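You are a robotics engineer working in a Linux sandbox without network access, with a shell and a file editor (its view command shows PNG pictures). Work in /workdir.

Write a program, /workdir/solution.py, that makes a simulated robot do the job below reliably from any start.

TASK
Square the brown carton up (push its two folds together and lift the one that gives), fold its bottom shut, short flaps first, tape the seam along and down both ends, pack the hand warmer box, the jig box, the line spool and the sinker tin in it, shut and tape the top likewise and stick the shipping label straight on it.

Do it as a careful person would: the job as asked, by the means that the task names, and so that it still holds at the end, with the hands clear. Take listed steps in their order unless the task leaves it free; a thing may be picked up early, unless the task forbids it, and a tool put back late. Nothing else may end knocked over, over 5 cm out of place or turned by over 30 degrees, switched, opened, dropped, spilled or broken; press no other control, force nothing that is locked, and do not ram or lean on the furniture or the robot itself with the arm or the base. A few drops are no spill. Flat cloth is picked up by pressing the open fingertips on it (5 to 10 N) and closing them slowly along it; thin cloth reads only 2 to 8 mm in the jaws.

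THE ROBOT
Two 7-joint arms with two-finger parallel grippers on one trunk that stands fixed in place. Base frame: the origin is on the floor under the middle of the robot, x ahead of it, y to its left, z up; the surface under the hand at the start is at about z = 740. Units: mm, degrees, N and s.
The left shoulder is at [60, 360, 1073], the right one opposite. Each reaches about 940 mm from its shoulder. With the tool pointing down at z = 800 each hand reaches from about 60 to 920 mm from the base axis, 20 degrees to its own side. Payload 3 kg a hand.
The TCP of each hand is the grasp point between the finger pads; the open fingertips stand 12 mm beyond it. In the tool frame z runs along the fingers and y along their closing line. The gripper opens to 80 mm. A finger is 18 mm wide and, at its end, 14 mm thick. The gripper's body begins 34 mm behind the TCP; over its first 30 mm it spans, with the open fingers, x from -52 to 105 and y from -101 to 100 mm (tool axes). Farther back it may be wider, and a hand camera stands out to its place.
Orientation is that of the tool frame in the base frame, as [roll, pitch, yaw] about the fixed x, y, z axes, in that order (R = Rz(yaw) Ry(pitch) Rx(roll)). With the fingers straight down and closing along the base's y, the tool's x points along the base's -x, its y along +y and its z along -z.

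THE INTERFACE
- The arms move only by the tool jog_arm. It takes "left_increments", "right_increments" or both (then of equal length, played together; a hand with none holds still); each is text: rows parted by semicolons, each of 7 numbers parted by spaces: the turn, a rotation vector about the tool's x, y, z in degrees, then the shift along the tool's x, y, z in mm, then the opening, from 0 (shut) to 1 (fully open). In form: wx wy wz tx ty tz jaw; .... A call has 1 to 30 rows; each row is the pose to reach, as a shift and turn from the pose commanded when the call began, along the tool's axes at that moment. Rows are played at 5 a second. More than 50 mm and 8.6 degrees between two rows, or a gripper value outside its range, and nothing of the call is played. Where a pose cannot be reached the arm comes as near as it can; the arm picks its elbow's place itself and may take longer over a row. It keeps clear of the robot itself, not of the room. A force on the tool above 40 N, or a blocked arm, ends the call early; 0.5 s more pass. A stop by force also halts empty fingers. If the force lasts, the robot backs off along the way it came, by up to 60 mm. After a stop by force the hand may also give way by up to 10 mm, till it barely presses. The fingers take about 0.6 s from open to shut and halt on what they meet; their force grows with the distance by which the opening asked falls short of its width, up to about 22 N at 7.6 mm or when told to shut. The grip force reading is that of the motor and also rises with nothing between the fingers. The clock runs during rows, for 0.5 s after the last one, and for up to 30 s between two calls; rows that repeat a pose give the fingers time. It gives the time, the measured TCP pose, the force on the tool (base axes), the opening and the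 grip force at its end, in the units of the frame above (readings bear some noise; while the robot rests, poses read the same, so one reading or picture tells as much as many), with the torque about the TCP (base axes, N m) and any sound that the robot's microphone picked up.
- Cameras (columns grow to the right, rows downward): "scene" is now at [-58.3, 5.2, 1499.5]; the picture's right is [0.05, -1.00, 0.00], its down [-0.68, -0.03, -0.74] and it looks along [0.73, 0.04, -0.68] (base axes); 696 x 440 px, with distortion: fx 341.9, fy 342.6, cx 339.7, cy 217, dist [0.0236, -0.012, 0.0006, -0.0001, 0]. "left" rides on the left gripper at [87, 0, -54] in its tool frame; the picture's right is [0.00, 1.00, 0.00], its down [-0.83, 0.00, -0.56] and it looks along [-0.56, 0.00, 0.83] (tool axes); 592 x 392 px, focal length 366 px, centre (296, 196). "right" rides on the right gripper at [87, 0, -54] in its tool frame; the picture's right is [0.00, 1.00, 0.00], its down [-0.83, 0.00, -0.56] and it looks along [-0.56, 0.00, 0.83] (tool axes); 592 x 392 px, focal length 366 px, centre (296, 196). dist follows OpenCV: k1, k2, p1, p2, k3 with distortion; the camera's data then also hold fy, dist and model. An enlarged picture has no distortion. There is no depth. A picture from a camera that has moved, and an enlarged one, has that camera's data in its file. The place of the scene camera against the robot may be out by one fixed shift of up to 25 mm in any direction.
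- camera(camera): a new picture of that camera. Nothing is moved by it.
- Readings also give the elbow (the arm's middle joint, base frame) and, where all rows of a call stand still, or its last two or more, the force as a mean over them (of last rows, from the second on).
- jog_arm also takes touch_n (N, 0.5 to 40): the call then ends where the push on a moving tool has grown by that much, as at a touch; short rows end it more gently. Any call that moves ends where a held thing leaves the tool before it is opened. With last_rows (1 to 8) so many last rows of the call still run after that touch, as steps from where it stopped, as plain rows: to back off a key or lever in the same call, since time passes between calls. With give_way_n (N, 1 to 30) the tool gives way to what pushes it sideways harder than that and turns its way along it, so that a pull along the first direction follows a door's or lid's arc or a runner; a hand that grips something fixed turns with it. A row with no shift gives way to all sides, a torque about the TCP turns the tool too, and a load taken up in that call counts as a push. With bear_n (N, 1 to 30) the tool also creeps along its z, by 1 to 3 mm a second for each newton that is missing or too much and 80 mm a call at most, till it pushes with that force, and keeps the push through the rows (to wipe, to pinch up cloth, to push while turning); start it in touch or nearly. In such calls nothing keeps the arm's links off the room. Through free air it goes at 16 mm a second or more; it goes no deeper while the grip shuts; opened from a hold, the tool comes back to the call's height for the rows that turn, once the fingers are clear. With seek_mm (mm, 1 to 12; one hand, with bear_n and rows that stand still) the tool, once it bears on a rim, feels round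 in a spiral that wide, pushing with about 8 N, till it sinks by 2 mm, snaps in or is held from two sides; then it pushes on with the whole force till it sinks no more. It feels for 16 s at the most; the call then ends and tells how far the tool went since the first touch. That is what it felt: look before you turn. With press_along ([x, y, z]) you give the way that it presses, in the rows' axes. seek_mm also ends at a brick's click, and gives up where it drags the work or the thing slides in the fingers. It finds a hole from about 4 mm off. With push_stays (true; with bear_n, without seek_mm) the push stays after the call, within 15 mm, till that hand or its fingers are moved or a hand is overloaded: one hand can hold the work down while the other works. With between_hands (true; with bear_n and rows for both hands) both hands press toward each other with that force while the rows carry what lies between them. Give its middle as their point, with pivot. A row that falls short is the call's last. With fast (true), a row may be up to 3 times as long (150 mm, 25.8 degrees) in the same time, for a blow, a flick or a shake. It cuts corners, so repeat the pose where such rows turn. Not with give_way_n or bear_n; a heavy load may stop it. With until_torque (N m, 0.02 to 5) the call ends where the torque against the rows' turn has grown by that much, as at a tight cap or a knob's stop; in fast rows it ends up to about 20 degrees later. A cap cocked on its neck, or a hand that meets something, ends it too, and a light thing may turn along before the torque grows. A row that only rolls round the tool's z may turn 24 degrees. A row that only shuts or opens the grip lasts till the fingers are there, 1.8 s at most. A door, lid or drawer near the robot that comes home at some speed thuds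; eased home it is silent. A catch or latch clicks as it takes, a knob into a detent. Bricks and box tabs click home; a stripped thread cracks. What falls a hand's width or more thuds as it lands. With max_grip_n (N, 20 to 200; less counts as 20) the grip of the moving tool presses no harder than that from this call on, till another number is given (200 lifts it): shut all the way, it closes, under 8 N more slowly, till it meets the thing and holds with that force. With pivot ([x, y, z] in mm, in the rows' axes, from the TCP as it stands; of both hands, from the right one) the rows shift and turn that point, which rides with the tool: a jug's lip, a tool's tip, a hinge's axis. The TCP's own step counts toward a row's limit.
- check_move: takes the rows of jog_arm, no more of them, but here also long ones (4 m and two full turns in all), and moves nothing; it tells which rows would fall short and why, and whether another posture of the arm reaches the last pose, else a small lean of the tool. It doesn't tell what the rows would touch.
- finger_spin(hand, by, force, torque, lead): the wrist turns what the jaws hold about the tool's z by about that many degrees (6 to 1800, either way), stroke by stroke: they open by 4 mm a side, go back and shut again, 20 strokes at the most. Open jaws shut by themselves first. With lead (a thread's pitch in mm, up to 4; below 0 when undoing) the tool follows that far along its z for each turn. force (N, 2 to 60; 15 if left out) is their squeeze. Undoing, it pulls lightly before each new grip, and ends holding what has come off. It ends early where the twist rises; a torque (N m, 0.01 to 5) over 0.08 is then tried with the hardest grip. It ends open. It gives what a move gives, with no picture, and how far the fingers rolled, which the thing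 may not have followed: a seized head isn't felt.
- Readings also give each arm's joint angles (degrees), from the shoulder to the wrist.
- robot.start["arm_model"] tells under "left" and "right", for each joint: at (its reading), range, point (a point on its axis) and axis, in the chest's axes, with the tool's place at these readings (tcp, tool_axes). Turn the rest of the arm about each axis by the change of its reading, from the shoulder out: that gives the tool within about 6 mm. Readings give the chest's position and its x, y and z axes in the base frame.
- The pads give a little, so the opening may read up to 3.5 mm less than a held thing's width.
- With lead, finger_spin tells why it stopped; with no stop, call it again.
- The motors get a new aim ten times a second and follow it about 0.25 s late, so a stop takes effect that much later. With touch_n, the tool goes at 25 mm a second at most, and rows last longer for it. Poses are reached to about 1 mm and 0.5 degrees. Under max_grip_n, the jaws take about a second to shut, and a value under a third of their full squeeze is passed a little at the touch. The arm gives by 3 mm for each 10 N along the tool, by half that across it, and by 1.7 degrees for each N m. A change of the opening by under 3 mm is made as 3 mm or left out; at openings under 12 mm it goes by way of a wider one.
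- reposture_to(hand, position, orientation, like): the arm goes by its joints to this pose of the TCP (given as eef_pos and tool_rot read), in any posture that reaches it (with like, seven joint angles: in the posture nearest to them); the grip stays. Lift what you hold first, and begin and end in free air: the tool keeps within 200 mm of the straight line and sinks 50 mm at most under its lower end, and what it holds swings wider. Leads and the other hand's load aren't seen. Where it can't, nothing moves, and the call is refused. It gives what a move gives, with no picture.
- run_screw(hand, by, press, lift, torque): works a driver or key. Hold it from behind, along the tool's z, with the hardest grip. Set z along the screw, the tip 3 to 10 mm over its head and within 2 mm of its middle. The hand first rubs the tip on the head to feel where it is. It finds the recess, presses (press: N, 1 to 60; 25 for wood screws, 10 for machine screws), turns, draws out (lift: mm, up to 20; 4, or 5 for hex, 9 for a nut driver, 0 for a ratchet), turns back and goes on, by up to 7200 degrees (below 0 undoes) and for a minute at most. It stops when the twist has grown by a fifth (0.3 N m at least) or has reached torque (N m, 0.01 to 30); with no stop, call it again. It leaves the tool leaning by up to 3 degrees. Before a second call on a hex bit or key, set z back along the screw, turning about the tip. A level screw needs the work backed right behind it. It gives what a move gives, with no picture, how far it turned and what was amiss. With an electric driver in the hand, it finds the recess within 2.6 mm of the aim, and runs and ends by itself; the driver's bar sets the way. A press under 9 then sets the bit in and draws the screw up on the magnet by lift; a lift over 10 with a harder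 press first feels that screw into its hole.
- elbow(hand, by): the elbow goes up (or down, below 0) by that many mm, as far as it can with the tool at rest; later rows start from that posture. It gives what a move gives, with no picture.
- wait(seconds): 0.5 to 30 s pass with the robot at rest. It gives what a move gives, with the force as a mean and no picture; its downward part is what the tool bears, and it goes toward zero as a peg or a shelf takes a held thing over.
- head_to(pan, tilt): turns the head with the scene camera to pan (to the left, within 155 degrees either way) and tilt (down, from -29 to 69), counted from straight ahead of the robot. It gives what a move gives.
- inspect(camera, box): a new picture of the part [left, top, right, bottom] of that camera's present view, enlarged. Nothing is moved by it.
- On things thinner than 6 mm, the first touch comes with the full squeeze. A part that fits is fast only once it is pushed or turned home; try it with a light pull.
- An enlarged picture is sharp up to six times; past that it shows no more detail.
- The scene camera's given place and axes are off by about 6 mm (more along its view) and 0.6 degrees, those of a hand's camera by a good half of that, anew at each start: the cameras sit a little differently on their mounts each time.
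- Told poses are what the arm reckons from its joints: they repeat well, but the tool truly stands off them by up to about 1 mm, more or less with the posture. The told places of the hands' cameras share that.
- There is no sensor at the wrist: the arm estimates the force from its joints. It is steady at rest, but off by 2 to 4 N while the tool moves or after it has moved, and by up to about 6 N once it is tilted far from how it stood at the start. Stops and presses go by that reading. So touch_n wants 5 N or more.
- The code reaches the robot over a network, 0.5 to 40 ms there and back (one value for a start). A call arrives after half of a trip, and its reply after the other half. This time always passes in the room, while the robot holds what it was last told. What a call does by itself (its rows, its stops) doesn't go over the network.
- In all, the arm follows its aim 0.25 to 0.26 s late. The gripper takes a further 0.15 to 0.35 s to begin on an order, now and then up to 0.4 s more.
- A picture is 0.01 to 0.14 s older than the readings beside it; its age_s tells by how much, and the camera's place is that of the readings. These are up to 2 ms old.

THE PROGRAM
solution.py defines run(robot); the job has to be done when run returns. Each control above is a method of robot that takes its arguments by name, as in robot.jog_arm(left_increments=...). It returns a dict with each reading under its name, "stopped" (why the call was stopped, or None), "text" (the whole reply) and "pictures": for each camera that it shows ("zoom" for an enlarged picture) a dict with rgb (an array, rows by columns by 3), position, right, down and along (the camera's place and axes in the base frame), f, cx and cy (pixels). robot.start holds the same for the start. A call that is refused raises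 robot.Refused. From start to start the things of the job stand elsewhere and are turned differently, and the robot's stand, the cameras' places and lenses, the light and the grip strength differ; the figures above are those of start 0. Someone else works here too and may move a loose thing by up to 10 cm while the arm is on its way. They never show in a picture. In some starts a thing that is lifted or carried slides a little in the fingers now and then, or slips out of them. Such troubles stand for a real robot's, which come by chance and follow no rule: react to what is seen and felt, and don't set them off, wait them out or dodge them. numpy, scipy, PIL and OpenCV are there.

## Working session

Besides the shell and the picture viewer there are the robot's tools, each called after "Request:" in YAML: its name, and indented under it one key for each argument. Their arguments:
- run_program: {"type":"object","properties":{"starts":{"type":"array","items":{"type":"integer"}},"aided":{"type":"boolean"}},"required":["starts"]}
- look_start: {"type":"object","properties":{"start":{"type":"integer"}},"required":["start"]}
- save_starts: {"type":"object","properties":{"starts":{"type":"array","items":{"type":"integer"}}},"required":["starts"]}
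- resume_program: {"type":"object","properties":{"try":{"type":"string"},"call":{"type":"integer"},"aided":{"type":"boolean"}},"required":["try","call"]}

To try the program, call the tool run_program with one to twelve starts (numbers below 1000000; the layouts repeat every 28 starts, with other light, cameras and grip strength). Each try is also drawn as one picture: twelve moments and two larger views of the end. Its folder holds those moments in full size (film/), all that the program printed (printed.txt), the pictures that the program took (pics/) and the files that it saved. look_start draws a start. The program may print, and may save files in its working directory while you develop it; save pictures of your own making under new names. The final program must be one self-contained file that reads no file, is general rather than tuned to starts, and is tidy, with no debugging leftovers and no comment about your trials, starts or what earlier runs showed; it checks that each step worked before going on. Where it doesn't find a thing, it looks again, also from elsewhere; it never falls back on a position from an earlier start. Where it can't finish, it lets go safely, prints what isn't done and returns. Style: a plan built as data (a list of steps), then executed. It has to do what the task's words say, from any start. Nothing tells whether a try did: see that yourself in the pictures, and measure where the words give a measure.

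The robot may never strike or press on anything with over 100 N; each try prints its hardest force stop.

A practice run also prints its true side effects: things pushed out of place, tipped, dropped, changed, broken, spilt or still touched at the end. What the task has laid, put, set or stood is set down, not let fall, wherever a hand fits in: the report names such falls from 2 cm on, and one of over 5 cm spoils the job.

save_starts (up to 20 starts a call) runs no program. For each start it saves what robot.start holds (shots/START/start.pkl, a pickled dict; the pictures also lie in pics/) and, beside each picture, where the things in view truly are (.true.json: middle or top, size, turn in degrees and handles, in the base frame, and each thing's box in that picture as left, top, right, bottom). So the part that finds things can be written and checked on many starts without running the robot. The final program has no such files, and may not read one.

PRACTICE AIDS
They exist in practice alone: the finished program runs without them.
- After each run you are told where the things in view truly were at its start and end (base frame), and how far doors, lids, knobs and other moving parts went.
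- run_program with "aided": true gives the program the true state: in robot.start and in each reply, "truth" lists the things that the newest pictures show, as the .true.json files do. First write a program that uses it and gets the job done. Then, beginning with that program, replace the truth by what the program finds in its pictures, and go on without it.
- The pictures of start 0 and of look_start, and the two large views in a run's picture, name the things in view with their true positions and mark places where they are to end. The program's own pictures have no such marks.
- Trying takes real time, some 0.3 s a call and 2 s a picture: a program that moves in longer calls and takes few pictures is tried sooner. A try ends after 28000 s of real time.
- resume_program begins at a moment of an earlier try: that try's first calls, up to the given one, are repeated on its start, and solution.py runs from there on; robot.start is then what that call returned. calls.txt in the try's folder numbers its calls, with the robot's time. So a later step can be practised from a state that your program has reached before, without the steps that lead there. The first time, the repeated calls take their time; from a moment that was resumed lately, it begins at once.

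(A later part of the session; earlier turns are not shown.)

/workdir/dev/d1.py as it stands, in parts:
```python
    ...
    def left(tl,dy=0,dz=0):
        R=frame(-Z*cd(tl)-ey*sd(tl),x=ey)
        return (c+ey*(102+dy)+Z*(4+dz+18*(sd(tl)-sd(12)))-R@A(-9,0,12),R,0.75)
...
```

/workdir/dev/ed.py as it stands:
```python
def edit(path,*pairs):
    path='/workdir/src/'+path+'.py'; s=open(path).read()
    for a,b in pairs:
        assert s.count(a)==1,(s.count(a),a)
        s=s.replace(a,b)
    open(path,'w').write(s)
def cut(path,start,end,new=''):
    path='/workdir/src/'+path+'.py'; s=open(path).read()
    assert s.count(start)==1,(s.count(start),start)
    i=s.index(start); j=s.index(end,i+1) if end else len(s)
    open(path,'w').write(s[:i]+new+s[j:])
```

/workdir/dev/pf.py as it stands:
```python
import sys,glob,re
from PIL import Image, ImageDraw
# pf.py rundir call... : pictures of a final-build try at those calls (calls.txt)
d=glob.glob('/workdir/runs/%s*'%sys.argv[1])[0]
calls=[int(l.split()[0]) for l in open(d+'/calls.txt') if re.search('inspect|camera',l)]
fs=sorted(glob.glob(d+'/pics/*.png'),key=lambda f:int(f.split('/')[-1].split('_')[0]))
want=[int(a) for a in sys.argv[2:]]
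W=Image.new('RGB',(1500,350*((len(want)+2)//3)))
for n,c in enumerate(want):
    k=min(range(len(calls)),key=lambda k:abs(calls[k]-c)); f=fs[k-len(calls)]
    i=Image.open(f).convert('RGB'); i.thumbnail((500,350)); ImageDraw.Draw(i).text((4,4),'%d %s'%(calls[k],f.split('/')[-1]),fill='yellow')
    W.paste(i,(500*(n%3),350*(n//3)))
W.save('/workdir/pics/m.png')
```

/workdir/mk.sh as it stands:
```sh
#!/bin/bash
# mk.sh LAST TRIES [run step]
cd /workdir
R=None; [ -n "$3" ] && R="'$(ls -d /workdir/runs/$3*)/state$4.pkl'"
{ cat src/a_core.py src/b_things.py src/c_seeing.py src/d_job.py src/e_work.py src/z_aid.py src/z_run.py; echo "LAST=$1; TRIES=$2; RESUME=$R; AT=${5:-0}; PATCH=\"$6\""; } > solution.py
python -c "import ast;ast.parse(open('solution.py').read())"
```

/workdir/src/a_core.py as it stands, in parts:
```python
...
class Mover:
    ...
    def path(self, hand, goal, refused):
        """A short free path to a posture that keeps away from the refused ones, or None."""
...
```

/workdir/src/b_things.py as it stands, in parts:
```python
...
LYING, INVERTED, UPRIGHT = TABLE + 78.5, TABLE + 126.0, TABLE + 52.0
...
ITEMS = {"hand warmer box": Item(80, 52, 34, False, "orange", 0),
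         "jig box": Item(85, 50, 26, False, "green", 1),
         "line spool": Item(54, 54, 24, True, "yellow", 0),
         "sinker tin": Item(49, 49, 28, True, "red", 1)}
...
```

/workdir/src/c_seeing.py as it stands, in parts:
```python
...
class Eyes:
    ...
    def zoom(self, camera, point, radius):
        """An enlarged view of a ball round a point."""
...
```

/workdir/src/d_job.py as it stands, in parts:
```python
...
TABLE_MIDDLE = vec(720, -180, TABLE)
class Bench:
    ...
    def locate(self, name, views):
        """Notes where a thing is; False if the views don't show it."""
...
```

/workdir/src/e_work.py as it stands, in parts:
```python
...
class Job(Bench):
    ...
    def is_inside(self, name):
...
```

```bash
cd /workdir && python dev/pf.py 116_start155 7 15 36 38 40 57 61 75 85 87 103 107 && sed -n 1,200p src/c_seeing.py
```

```text
# ---------------------------------------------------------------- seeing

# Ranges of hue, saturation and value, once the picture is tinted so that the table has its colour.
TABLE_COLOUR = vec(98, 135, 124)
COLOURS = {
    "table": ((149, 178), (0.18, 0.42), (0.14, 0.85)),
    "card": ((25, 41), (0.30, 0.64), (0.14, 1.0)),
    "amber": ((27, 40), (0.64, 1.0), (0.2, 1.0)),
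    "orange": ((13, 31), (0.6, 1.0), (0.25, 9.0)),
    "red": ((-20, 12), (0.33, 1.0), (0.2, 9.0)),
    "yellow": ((42, 64), (0.45, 1.0), (0.25, 9.0)),
    "green": ((95, 143), (0.2, 1.0), (0.12, 9.0)),
    "blue": ((200, 235), (0.38, 1.0), (0.15, 1.0)),
    "white": ((-60, 300), (0.0, 0.24), (0.68, 9.0)),
    "shaded white": ((-60, 300), (0.0, 0.24), (0.5, 9.0)),
    "dark": ((-60, 300), (0.0, 0.17), (0.0, 0.33))}


class View:
    """A picture sorted into colours, with the place of its camera."""

    def __init__(self, camera, picture, tint):
        self.camera, self.f = camera, picture["f"]
        self.centre = vec(picture["cx"], picture["cy"])
        self.told = Pose(vec(*picture["position"]),
                         np.column_stack([picture[axis] for axis in ("right", "down", "along")]))
        self.correct(np.zeros(6))
        rgb = cv2.GaussianBlur(np.float32(picture["rgb"]) / 255, (0, 0), 0.8)
        self.rgb, self.size = rgb, vec(rgb.shape[1], rgb.shape[0])
        hue, saturation, value = cv2.split(cv2.cvtColor(rgb, cv2.COLOR_RGB2HSV))
        teal = (hue > 135) & (hue < 200) & (saturation > 0.17) & (saturation < 0.45) & (value > 0.25)
        if tint is None or teal.mean() > 0.2:
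            tint = TABLE_COLOUR / 255 / np.median(rgb[teal], 0) if teal.any() else np.ones(3)
        self.tint = tint
        self.hsv = cv2.cvtColor(rgb * np.float32(tint), cv2.COLOR_RGB2HSV)
        self.hsv[..., 0] = (self.hsv[..., 0] + 60) % 360 - 60

    def correct(self, error):
        """Takes the camera to be shifted and turned so from where it is told to be."""
        self.p = self.told.p + self.told.R @ error[:3]
        self.R = self.told.R @ Rotation.from_rotvec(error[3:], degrees=True).as_matrix()

    def hide(self, centres, radii):
        """Blanks out what balls cover."""
        depths = self.depth(centres)
        for pixel, depth, radius in zip(self.project(centres), depths, radii):
            if depth > radius + 15:
                cv2.circle(self.hsv, tuple(np.int32(pixel).tolist()), int(self.f * (radius + 2) / depth),
                           (0, -1, -1), -1)

    def mask(self, *colours):
        return np.any([cv2.inRange(self.hsv, *np.float32(COLOURS[colour]).T.copy()) > 0
                       for colour in colours], 0)

    def depth(self, points):
        return (points - self.p) @ self.R[:, 2]

    def project(self, points):
        local = (points - self.p) @ self.R
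        return self.centre + self.f * local[..., :2] / np.maximum(local[..., 2:], 5)

    def shows(self, point, border=0):
        pixel = self.project(point)
        return self.depth(point) > 30 and (pixel > border).all() and (pixel < self.size - border).all()

    def saturation(self, points):
        columns, rows = np.clip(self.project(np.array(points)), 0, self.size - 1).astype(int).T
        return np.median(self.hsv[rows, columns, 1])

    def on_level(self, pixels, z):
        """Where the rays of pixels meet a level plane."""
        rays = ((pixels - self.centre) / self.f) @ self.R[:, :2].T + self.R[:, 2]
        return self.p + rays * (z - self.p[2]) / np.minimum(rays[..., 2:], -1e-3)

    def blobs(self, colours, z, least):
        """Middles, on a level, of the patches of these colours, the largest first."""
        _, _, stats, middles = cv2.connectedComponentsWithStats(np.uint8(self.mask(*colours)))
        points = self.on_level(middles[1:] + 0.5, z)
        areas = stats[1:, cv2.CC_STAT_AREA] * (self.depth(points) / self.f) ** 2
        return [points[k] for k in np.argsort(-areas) if areas[k] > least]


def drift(first, second):
    """By how many pixels the gun's blue hub and amber roll have shifted in the view of the hand that holds it."""
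    before, after = (np.tanh(6 * (view.rgb[..., 0] - view.rgb[..., 2]) / (view.rgb.sum(-1) + 0.12))
                     for view in (first, second))
    matches = cv2.matchTemplate(after[:265, 75:385], before[45:220, 120:340], cv2.TM_CCOEFF_NORMED)
    _, best, _, place = cv2.minMaxLoc(matches)
    return math.dist(place, (45, 45)) if best > 0.9 else math.inf


class Looks(NamedTuple):
    """The colours of a thing, and those that can only be beside it."""
    own: tuple
    beside: tuple = ("table",)


class Canvas:
    """The part of a view round some points, on which outlines are drawn and scored."""

    def __init__(self, view, looks, points, border, grain):
        self.view = view
        pixel = max(view.depth(points.mean(0)), 30) / view.f
        pixels = view.project(points)
        self.low = np.clip(pixels.min(0) - border / pixel, 0, view.size - 2).astype(int)
        high = np.clip(pixels.max(0) + border / pixel, self.low + 2, view.size).astype(int)
        size = np.maximum(np.round((high - self.low) * min(1, pixel / grain)), 2).astype(int)
        self.scale = size / (high - self.low)
        self.area = pixel ** 2 / self.scale.prod()
        self.own, self.beside = (
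            cv2.resize(np.float32(view.mask(*colours)[self.low[1]:high[1], self.low[0]:high[0]]),
                       tuple(size.tolist()), interpolation=cv2.INTER_AREA) for colours in looks)
        self.weights = cv2.GaussianBlur(self.own - self.beside, (0, 0), 1.0).ravel() * self.area / 255

    def draw(self, solids):
        pixels = (self.view.project(np.concatenate(solids)) - self.low) * self.scale - 0.5
        pixels = np.int32(np.clip(pixels, -2000, 2000) * 16)
        cover, first = np.zeros(self.own.shape, np.uint8), 0
        for solid in solids:
            cv2.fillConvexPoly(cover, cv2.convexHull(pixels[first:first + len(solid)]), 255, cv2.LINE_AA, 4)
            first += len(solid)
        return cover

    def tally(self, solids):
        """Areas: in all, of the own colours and of the wrong ones within the outline."""
        inside = cv2.erode(self.draw(solids), np.ones((5, 5), np.uint8)) > 200
        return vec(inside.sum(), self.own[inside].sum(), self.beside[inside].sum()) * self.area


class Fit(NamedTuple):
    """Values of a model; the shares of its outline that show its own colours and wrong ones."""
    values: np.ndarray
    score: float
    seen: float
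    wrong: float


def fit(views, looks, model, starts, steps, grain, stiffness=0.0):
    """The values for which the outline of model(values), a list of convex solids, fits the views best.

    The search goes from coarse to fine; stiffness draws each value toward that of the first start."""
    steps, prior = vec(*steps), vec(*starts[0])
    starts = [vec(*start) for start in starts]
    for coarseness, keep in ((3.0, 4), (1.0, 1)):
        points = np.concatenate([solid for start in starts for solid in model(start)])
        canvases = [Canvas(view, looks, points, 30 * coarseness, grain * coarseness) for view in views]

        def loss(values):
            solids = model(values)
            return (np.sum(stiffness * ((values - prior) / steps) ** 2)
                    - sum(canvas.weights @ canvas.draw(solids).ravel() for canvas in canvases))

        def descend(start, reach):
            simplex = np.vstack([np.zeros(len(steps)), np.eye(len(steps))]) * reach
            found = minimize(lambda shift: loss(start + shift * steps), simplex[0], method="Nelder-Mead",
                             options=dict(initial_simplex=simplex, xatol=0.02 * coarseness, fatol=math.inf))
            return start + found.x * steps

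        starts = [descend(descend(start, coarseness), -coarseness / 2)
                  for start in sorted(starts, key=loss)[:keep]]
        starts = [min(starts, key=loss)]
    area, own, wrong = sum(canvas.tally(model(starts[0])) for canvas in canvases)
    return Fit(starts[0], -loss(starts[0]), own / max(area, 1), wrong / max(area, 1))


def block(low, high):
    return np.array(list(itertools.product(*zip(low, high))), float)


def drum(x, y, radius, low, high):
    ring = [(x + radius * cosd(angle), y + radius * sind(angle)) for angle in range(0, 360, 15)]
    return np.array([(*point, z) for point in ring for z in (low, high)])


def set_at(solids, p, R):
    return [p + solid @ R.T for solid in solids]


def yawed(angle):
    return np.array([[cosd(angle), -sind(angle), 0], [sind(angle), cosd(angle), 0], [0, 0, 1]])


def item_solids(item):
    half = vec(item.length, item.width, item.height) / 2
    return [drum(0, 0, half[0], -half[2], half[2]) if item.round else block(-half, half)]


def slab(ends, reach, normal):
    """A piece of card: its inner face goes by reach from the edge between ends."""
    face = np.vstack([ends, ends + reach])
    return np.vstack([face, face + normal * 3.5])


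def carton_solids(upper, lower, corner=90.0):
    """Walls and flaps of the standing carton; flap angles go far, left, near, right, inward from upright."""
    slant = vec(150 * cosd(corner), -150 * sind(corner), 0)
    edges = [X * along + slant * side / 2 for along, side in ((100, 1), (-100, 1), (-100, -1), (100, -1))]
    solids = []
```

View /workdir/pics/m.png

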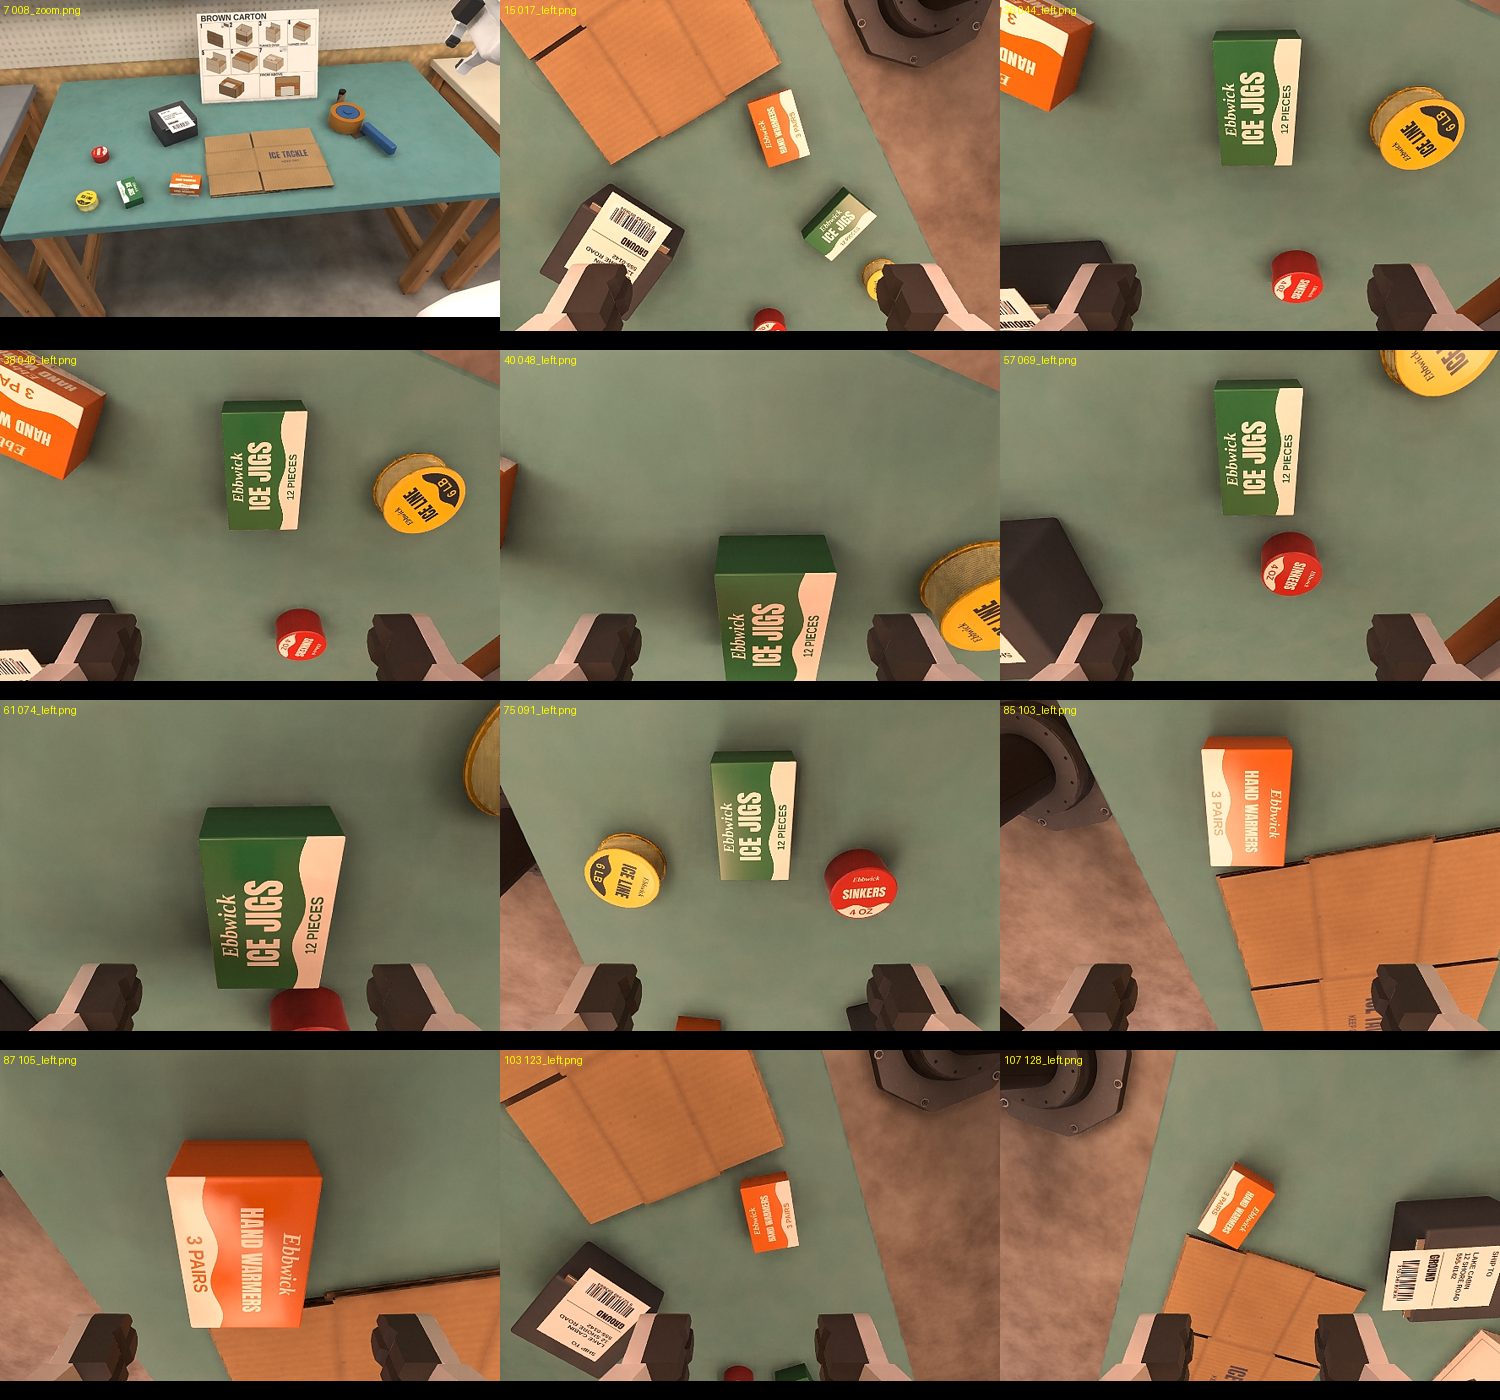

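```bash
cd /workdir && sed -n '/^class Eyes/,$p' src/c_seeing.py; cat > dev/cast.py <<'E'
import glob,re,numpy as np,cv2,pickle
from PIL import Image
seen={}
for d in sorted(glob.glob('/workdir/runs/*')):
    s=int(d.split('start')[-1])
    fs=sorted(glob.glob(d+'/pics/*.png'),key=lambda f:int(f.split('/')[-1].split('_')[0]))
    if len(fs)<60 or not any(f.endswith('000_left.png') for f in fs): continue
    seen[s]=fs
out=[]
for s,fs in sorted(seen.items()):
    row=[]
    for cam in ('scene','left','right'):
        f=[f for f in fs if f.endswith('000_%s.png'%cam)][0]
        rgb=cv2.GaussianBlur(np.float32(Image.open(f).convert('RGB'))/255,(0,0),0.8)
        L=np.log(rgb+0.01); g=L[...,1]-(L[...,0]+L[...,2])/2; w=L[...,0]-L[...,2]
        m=(g>0.1)&(g<0.36)&(w<0.4)&(rgb[...,1]>0.25)
        row+=[np.median(g[m]),np.median(w[m]),m.mean()]
    out.append([s]+row)
out=np.array(out); np.save('/tmp/cast.npy',out)
print(len(out))
for k,n in enumerate('sg sw sm lg lw lm rg rw rm'.split()):
    v=out[:,k+1]; o=np.argsort(v); print(n,np.percentile(v,[0,2,16,50,84,98,100]).round(2),out[o[:2],0],out[o[-2:],0])
E
python dev/cast.py
```

```text
class Eyes:
    """Takes pictures and turns them into views."""

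    def __init__(self, mover):
        self.mover, self.robot = mover, mover.robot
        self.errors = {camera: np.zeros(6) for camera in ("scene", *HANDS)}
        self.frames = {camera: View(camera, self.robot.start["pictures"][camera], None) for camera in self.errors}

    def view(self, camera, picture):
        view = View(camera, picture, self.frames[camera].tint)
        view.correct(self.errors[camera])
        for hand in HANDS:
            centres, radii = ARMS[hand].balls(self.mover.joints(hand), hand_balls(self.mover.gap(hand) / 80))
            view.hide(centres[0], radii)
        return view

    def whole(self, camera):
        self.frames[camera] = self.view(camera, self.robot.camera(camera=camera)["pictures"][camera])
        return self.frames[camera]

    def turn_head(self, pan, tilt):
        self.mover.note(self.robot.head_to(pan=pan, tilt=tilt))
        self.whole("scene")

    def frame_now(self, camera):
        """The camera's whole view as it stands now, without a new picture."""
        view = copy.copy(self.frames[camera])
        if camera in HANDS:
            hand = self.mover.measured(camera)
            view.p, view.R = hand.p + hand.R @ CAMERA.p, hand.R @ CAMERA.R
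        return view

    def zoom(self, camera, point, radius):
        """An enlarged view of a ball round a point."""
        view = self.frame_now(camera)
        half = np.clip(radius * view.f / max(view.depth(point), 30), 40, None) * vec(1.3, 1)
        half = np.minimum(half, view.size / 2)
        middle = np.clip(view.project(point), half, view.size - half)
        box = [int(value) for value in (*(middle - half), *(middle + half))]
        return self.view(camera, self.robot.inspect(camera=camera, box=box)["pictures"]["zoom"])

    def look(self, point, radius, cameras=("scene", *HANDS)):
        """Views of a place from those cameras that face it."""
        return [self.zoom(camera, point, radius) for camera in cameras
                if self.frame_now(camera).shows(point, 10)]
164
sg [0.14 0.16 0.18 0.19 0.2  0.21 0.23] [82. 51.] [77. 66.]
sw [-0.38 -0.34 -0.27 -0.22 -0.16 -0.09 -0.05] [110.   5.] [153. 140.]
sm [0.08 0.09 0.1  0.12 0.15 0.18 0.19] [54. 33.] [ 46. 122.]
lg [0.13 0.15 0.17 0.19 0.2  0.21 0.22] [155.  31.] [ 27. 106.]
lw [-0.39 -0.35 -0.28 -0.21 -0.16 -0.11  0.21] [156. 139.] [ 34. 155.]
lm [0.07 0.16 0.55 0.64 0.71 0.76 0.77] [112. 145.] [  1. 143.]
rg [0.15 0.16 0.17 0.19 0.2  0.22 0.24] [90. 82.] [ 27. 129.]
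rw [-0.42 -0.33 -0.28 -0.22 -0.17 -0.09 -0.08] [129.   5.] [ 9. 34.]
rm [0.29 0.33 0.4  0.45 0.5  0.53 0.56] [14.  9.] [ 88. 126.]
```

```bash
cd /workdir && cat > dev/cast2.py <<'E'
import glob,re,numpy as np,cv2,sys
from PIL import Image
T=np.array([98,135,124])/255
def old(rgb):
    hue,s,v=cv2.split(cv2.cvtColor(rgb,cv2.COLOR_RGB2HSV))
    return (hue>135)&(hue<200)&(s>.17)&(s<.45)&(v>.25)
def new(rgb):
    r,g,b=cv2.split(np.log(rgb+0.01)); gr=g-(r+b)/2; w=r-b
    return (gr>0.08)&(gr<0.32)&(w>-0.8)&(w<0.35)&(rgb[...,1]>0.25)
rng=np.random.default_rng(0); D=[]; 
ds=sorted(glob.glob('/workdir/runs/116_*')+glob.glob('/workdir/runs/108_*')+glob.glob('/workdir/runs/107_*'))
for d in ds:
    fs=glob.glob(d+'/pics/*.png')
    for f in list(rng.choice(fs,40))+glob.glob(d+'/pics/000_*.png'):
        rgb=cv2.GaussianBlur(np.float32(Image.open(f).convert('RGB'))/255,(0,0),0.8)[::2,::2].copy()
        o,n=old(rgb),new(rgb)
        if n.mean()>.2 or o.mean()>.2 or '/000_' in f:
            e=np.log(np.median(rgb[o],0)/np.median(rgb[n],0)) if o.any() else np.ones(3)
            D.append((np.ptp(e),abs(e.mean()),o.mean(),n.mean(),f[14:]))
D=[d for d in D if '155' not in d[4][:13]]
A=np.array([d[:4] for d in D]); print(len(D),np.percentile(A[:,:2],[50,90,99,100],axis=0).round(3))
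for d in sorted(D,reverse=True)[:6]+sorted(D,key=lambda d:-d[1])[:4]: print(np.round(d[:4],3),d[4])
d='/workdir/runs/116_start155'
fs=sorted(glob.glob(d+'/pics/*left.png'),key=lambda f:int(f.split('/')[-1].split('_')[0]))
for f in fs[::len(fs)//14]:
    rgb=cv2.GaussianBlur(np.float32(Image.open(f).convert('RGB'))/255,(0,0),0.8); n=new(rgb)
    print(f[-13:],n.mean().round(2),old(rgb).mean().round(2),(np.median(rgb[n],0)*255).round())
E
python dev/cast2.py; python - <<'E'
from PIL import Image
import glob
W=Image.new('RGB',(1500,330))
for k,f in enumerate(['/workdir/runs/116_start155/pics/000_left.png',glob.glob('/workdir/runs/*start112/pics/000_left.png')[-1],'/workdir/runs/116_start156/pics/000_left.png']):
    W.paste(Image.open(f).convert('RGB').resize((500,330)),(500*k,0))
W.save('/workdir/pics/m.png')
E
```

```text
1334 [[0.002 0.002]
 [0.006 0.005]
 [0.013 0.028]
 [0.033 0.067]]
[0.033 0.061 0.144 0.433] 107_start140/pics/203_zoom.png
[0.026 0.023 0.124 0.293] 107_start140/pics/401_zoom.png
[0.022 0.041 0.189 0.477] 107_start140/pics/323_zoom.png
[0.021 0.025 0.052 0.119] 107_start140/pics/000_scene.png
[0.021 0.041 0.231 0.504] 107_start140/pics/449_zoom.png
[0.02  0.039 0.25  0.518] 107_start140/pics/513_zoom.png
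[0.011 0.067 0.611 0.728] 107_start141/pics/370_left.png
[0.033 0.061 0.144 0.433] 107_start140/pics/203_zoom.png
[0.021 0.041 0.231 0.504] 107_start140/pics/449_zoom.png
[0.022 0.041 0.189 0.477] 107_start140/pics/323_zoom.png
/000_left.png 0.64 0.0 [128. 132. 104.]
/520_left.png 0.63 0.0 [135. 140. 109.]
/616_left.png 0.62 0.0 [125. 129. 100.]
/722_left.png 0.62 0.0 [116. 119.  92.]
/836_left.png 0.61 0.0 [110. 113.  88.]
/950_left.png 0.57 0.0 [120. 124.  96.]
1063_left.png 0.72 0.0 [113. 117.  91.]
1181_left.png 0.58 0.0 [127. 131. 102.]
1312_left.png 0.56 0.0 [122. 126.  99.]
1422_left.png 0.56 0.0 [120. 124.  97.]
1529_left.png 0.55 0.0 [134. 138. 108.]
1798_left.png 0.57 0.0 [111. 113.  88.]
1995_left.png 0.43 0.0 [128. 131. 104.]
2150_left.png 0.43 0.0 [130. 134. 106.]
2390_left.png 0.62 0.0 [122. 126.  99.]
```

View /workdir/pics/m.png

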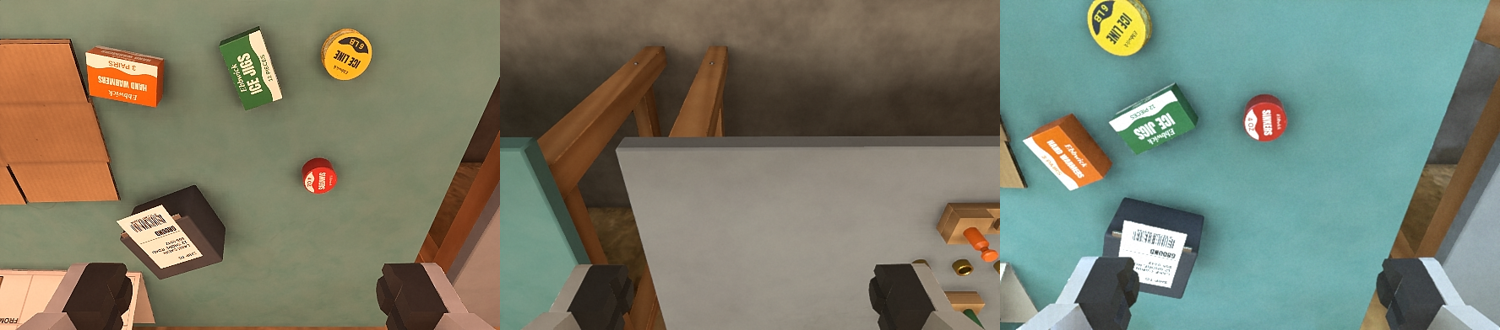

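```bash
cd /workdir && python - <<'E'
import sys; sys.path.insert(0,'dev')
from ed import edit
edit('c_seeing',
("""        hue, saturation, value = cv2.split(cv2.cvtColor(rgb, cv2.COLOR_RGB2HSV))
        teal = (hue > 135) & (hue < 200) & (saturation > 0.17) & (saturation < 0.45) & (value > 0.25)
""","""        teal = table_like(rgb)
"""),
("""class View:
""",'''def table_like(rgb):
    """The pixels that are as green as the table, under a warm or a cold colour cast alike."""
    red, green, blue = cv2.split(np.log(rgb + 0.01))
    greenness, warmth = green - (red + blue) / 2, red - blue
    return (greenness > 0.085) & (greenness < 0.32) & (warmth > -0.8) & (warmth < 0.35) & (rgb[..., 1] > 0.25)


class View:
'''))
edit('e_work',
("""                if name in ITEMS and self.form.z == UPRIGHT and self.is_inside(name):
""","""                shows = self.locate(name, [self.eyes.zoom("scene", TABLE_MIDDLE, 480)])
                if name in ITEMS and self.form.z == UPRIGHT and not shows and self.is_inside(name):
"""))
E
awk '{printf "%s:%s ", $1, substr($4,1,3)} NR==130{exit}' runs/116_start158/calls.txt; echo; awk '{printf "%s:%s ", $1, substr($4,1,3)} NR==120{exit}' runs/116_start150/calls.txt
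```

```text
1:rep 2:rep 3:rep 4:rep 5:hea 6:cam 7:ins 8:ins 9:ins 10:ins 11:rep 12:rep 13:rep 14:rep 15:cam 16:rep 17:rep 18:rep 19:cam 20:rep 21:rep 22:rep 23:cam 24:rep 25:rep 26:rep 27:cam 28:rep 29:rep 30:cam 31:jog 32:rep 33:rep 34:rep 35:cam 36:jog 37:cam 38:jog 39:jog 40:rep 41:rep 42:rep 43:rep 44:rep 45:ins 46:ins 47:ins 48:ins 49:rep 50:rep 51:rep 52:cam 53:jog 54:cam 55:jog 56:jog 57:jog 58:jog 59:rep 60:jog 61:jog 62:jog 63:jog 64:jog 65:cam 66:jog 67:rep 68:rep 69:cam 70:jog 71:cam 72:jog 73:jog 74:jog 75:jog 76:rep 77:rep 78:jog 79:jog 80:jog 81:jog 82:jog 83:cam 84:rep 85:rep 86:rep 87:ins 88:ins 89:jog 90:jog 91:jog 92:jog 93:jog 94:rep 95:rep 96:rep 97:rep 98:rep 99:ins 100:ins 101:ins 102:jog 103:rep 104:rep 105:rep 106:rep 107:ins 108:jog 109:ins 110:jog 111:jog 112:jog 113:jog 114:rep 115:rep 116:rep 117:rep 118:ins 119:ins 120:ins 121:ins 122:rep 123:rep 124:rep 125:rep 126:rep 127:ins 128:jog 129:ins 130:jog 
1:rep 2:rep 3:rep 4:rep 5:rep 6:hea 7:cam 8:ins 9:ins 10:ins 11:ins 12:rep 13:rep 14:rep 15:rep 16:cam 17:rep 18:rep 19:rep 20:cam 21:rep 22:rep 23:rep 24:rep 25:cam 26:rep 27:rep 28:rep 29:cam 30:rep 31:rep 32:cam 33:jog 34:rep 35:rep 36:rep 37:cam 38:jog 39:cam 40:jog 41:jog 42:jog 43:jog 44:rep 45:jog 46:jog 47:jog 48:jog 49:jog 50:cam 51:jog 52:rep 53:rep 54:cam 55:jog 56:cam 57:jog 58:jog 59:jog 60:jog 61:rep 62:rep 63:rep 64:rep 65:jog 66:jog 67:jog 68:jog 69:jog 70:cam 71:jog 72:rep 73:rep 74:cam 75:jog 76:cam 77:jog 78:jog 79:rep 80:rep 81:rep 82:rep 83:rep 84:ins 85:ins 86:ins 87:ins 88:jog 89:rep 90:rep 91:jog 92:jog 93:jog 94:jog 95:jog 96:ins 97:rep 98:rep 99:rep 100:rep 101:rep 102:cam 103:rep 104:rep 105:cam 106:jog 107:rep 108:cam 109:jog 110:cam 111:jog 112:jog 113:jog 114:jog 115:rep 116:rep 117:rep 118:jog 119:jog 120:jog 
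```

```bash
cd /workdir && python dev/pf.py 116_start158 35 37 52 54 65 83 107 109 118; sed -n '/    def square_up/,/    def stand/p' src/e_work.py | head -40;  sed -n '/^def squar/,/^def /p' src/b_things.py; sed -n 108,116p runs/116_start158/calls.txt
```

```text
    def square_up(self):
        if self.form.corner > 80:
            return
        place, offset, elsewhere = self.squaring_place()
        if elsewhere:
            self.make_room(carried(self.carton, place, flat_box), squaring_room(place, offset, 0))
            self.rework(lambda flat: drag_script(flat, place), spot=place)
            place, offset, elsewhere = self.squaring_place()
        if elsewhere:
            raise Trouble("the flat carton isn't where it can be squared up")
        first = self.form.corner * (self.form.corner > 8)
        self.make_room(squaring_room(place, offset, first))
        script = self.ready(lambda flat: squaring_script(flat, offset, first), Form(LYING))
        flat = self.carton.level(TABLE)
        self.mover.perform(script[:1], True)
        if not self.carton_unmoved():
            raise Trouble("the carton has been moved")
        self.mover.perform(script[1:3], True)
        if not self.mover.shift("right", flat.along * 28, touch=6, step=4):
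            raise Trouble("the fingers missed the carton's folds")
        travel = (self.mover.aim["right"].p - fold_lift(flat, offset, first).p) @ flat.along
        self.mover.perform(raise_fold(flat, flat._replace(p=flat.at(travel + 9)), offset, first), True)
        self.arrive()
        self.see_carton()
        if not 80 < self.form.corner < 100:
            raise Trouble("the carton's corners are at %.0f degrees" % self.form.corner)

    def stand(self, z):
def squaring_script(flat, offset, first):
    flat = flat.level(TABLE)
    return approach_folds(flat, offset, first) + raise_fold(flat, flat, offset, first)


def squaring_room(flat, offset, first):
108 149.3 s jog_arm
109 149.3 s inspect
110 150.8 s jog_arm
111 152.0 s jog_arm
112 154.3 s jog_arm
113 156.6 s jog_arm
114 158.2 s reposture_to
115 159.9 s reposture_to
116 161.5 s reposture_to
```

View /workdir/pics/m.png

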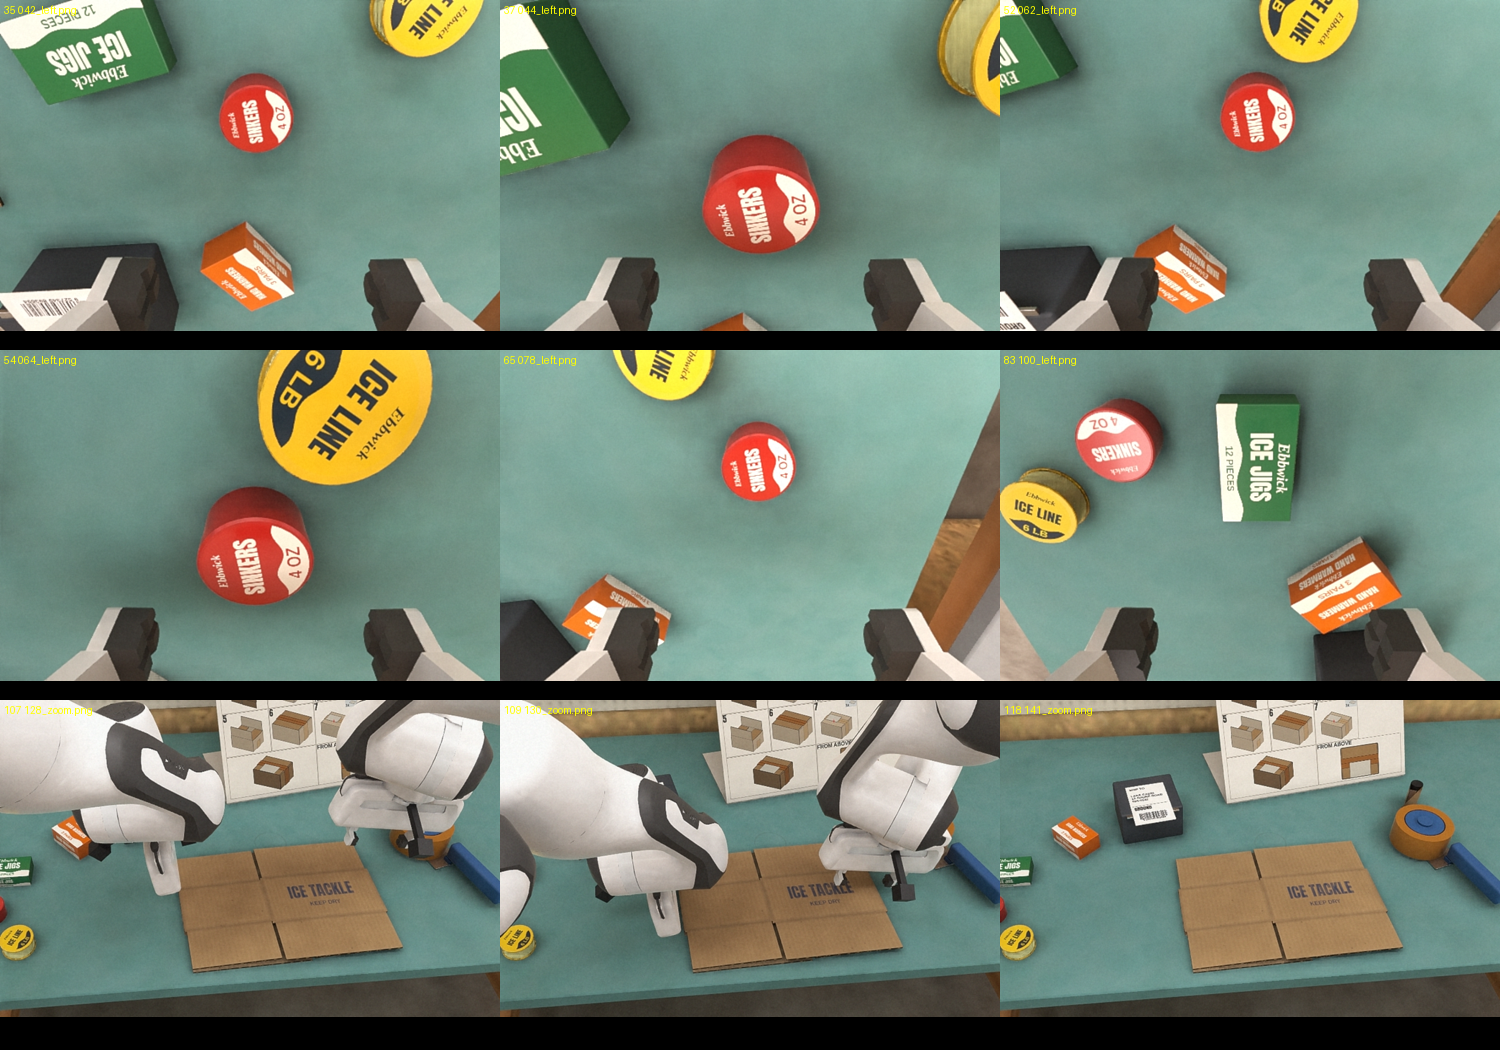

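```bash
cd /workdir && sed -n '/^def approach_folds/,/^def squaring_script/p' src/b_things.py; grep -l "passed its limit" runs/*/printed.txt | tail -12 | xargs grep "passed its limit" | cut -c1-150; ./mk.sh 2 3
```

```text
def approach_folds(flat, offset, first):
    def both(up):
        return fold_block(flat, offset, 12, 8, up), fold_lift(flat, offset, first, 10, up)
    return [together([both(110)]), together([both(15)]), together([both(0)], step=6),
            dict(left=[fold_block(flat, offset, 12)], step=2)]


def raise_fold(flat, pushed, offset, first):
    """Swings the walls past square and holds them, so that they stay square when let go."""
    def both(angle):
        lean = np.interp(angle, [30, 70], [12, 25])
        return (fold_block(flat, offset, lean, max(0, angle - 78) * 1.3, max(0, angle - 95) * 3),
                lift(angle))

    def lift(angle, **options):
        return fold_lift(pushed, offset, angle, **options)
    return [together([both(a) for a in np.linspace(first, first + 12, 9)]),
            together([both(a) for a in np.linspace(first + 12, 105, 17)[1:]]),
            dict(left=[fold_block(flat, offset, 25, 130, 200)]),
            dict(right=[lift(a) for a in np.linspace(105, 138, 6)]), dict(wait=25),
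            dict(right=[lift(a) for a in np.linspace(138, 80, 10)] + [lift(80, back=10, up=70)])]


def squaring_script(flat, offset, first):
runs/066_start2/printed.txt:stand it bottom up: stopped in row 5 (right hand): the force on the tool passed its limit at 40 N 
runs/069_start4/printed.txt:rests -920/0.35/0.34 5816/0.41/0.06 594/0.33/0.23 10118/0.61/0.01   TROUBLE #592 tape the top stopped in row 5 (right hand
runs/069_start4/printed.txt:  TROUBLE #608 tape the top stopped in row 6 (right hand): the force on the tool passed its limit at 61 N 
runs/069_start4/printed.txt:  TROUBLE #624 tape the top stopped in row 5 (right hand): the force on the tool passed its limit at 49 N 
runs/074_start13/printed.txt:0@0; 1@31 [630. -60.] 120;   TROUBLE #87 square the carton up stopped in row 5 (left hand): the force on the tool passed 
runs/074_start9/printed.txt:0@0; 1@31 [590. -60.] 118; 2@31; 3@107; 4@128; 5@148; slip [-0.6  0.   0.5] 1.5 -0.8 -0.6 -0.3 -0.2 -6.7 -0.2 off -2/48 -2
runs/077_start2/printed.txt:rests 2905/0.68/0.00 2102/0.62/0.01 2@31 thud; 3@151; 4@172; 5@192; slip [ 0.2  0.1 -2.4] -0.5 climb -1.0 -1.1 -1.2 -0.7 -
runs/078_start26/printed.txt:0@0; 1@30 [590. -60.] 118;   TROUBLE #113 square the carton up stopped in row 2 (left hand): the force on the tool passed
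runs/081_start40/printed.txt:0@0; 1@31 [630. -60.] 120; square the carton up: stopped in row 2 (left hand): the force on the tool passed its limit at 
runs/082_start49/printed.txt:stick the label on: stopped in row 28 (left hand): the force on the tool passed its limit at 40 N 
runs/084_start49/printed.txt:1 stopped in row 28 (left hand): the force on the tool passed its limit at 40 N (the readings are from after the stop); t
runs/084_start49/printed.txt:3 stopped in row 4 (left hand): the force on the tool passed its limit at 40 N (the readings are from after the stop); th
runs/103_start123/printed.txt:away True [ 698. -176.] TT stopped in row 7 (right hand): the force on the tool passed its limit at 45 N 
runs/108_start150/printed.txt:square the carton up: stopped in row 3 (left hand): the force on the tool passed its limit at 40 N 
runs/116_start158/printed.txt:square the carton up: stopped in row 4 (left hand): the force on the tool passed its limit at 40 N 
```

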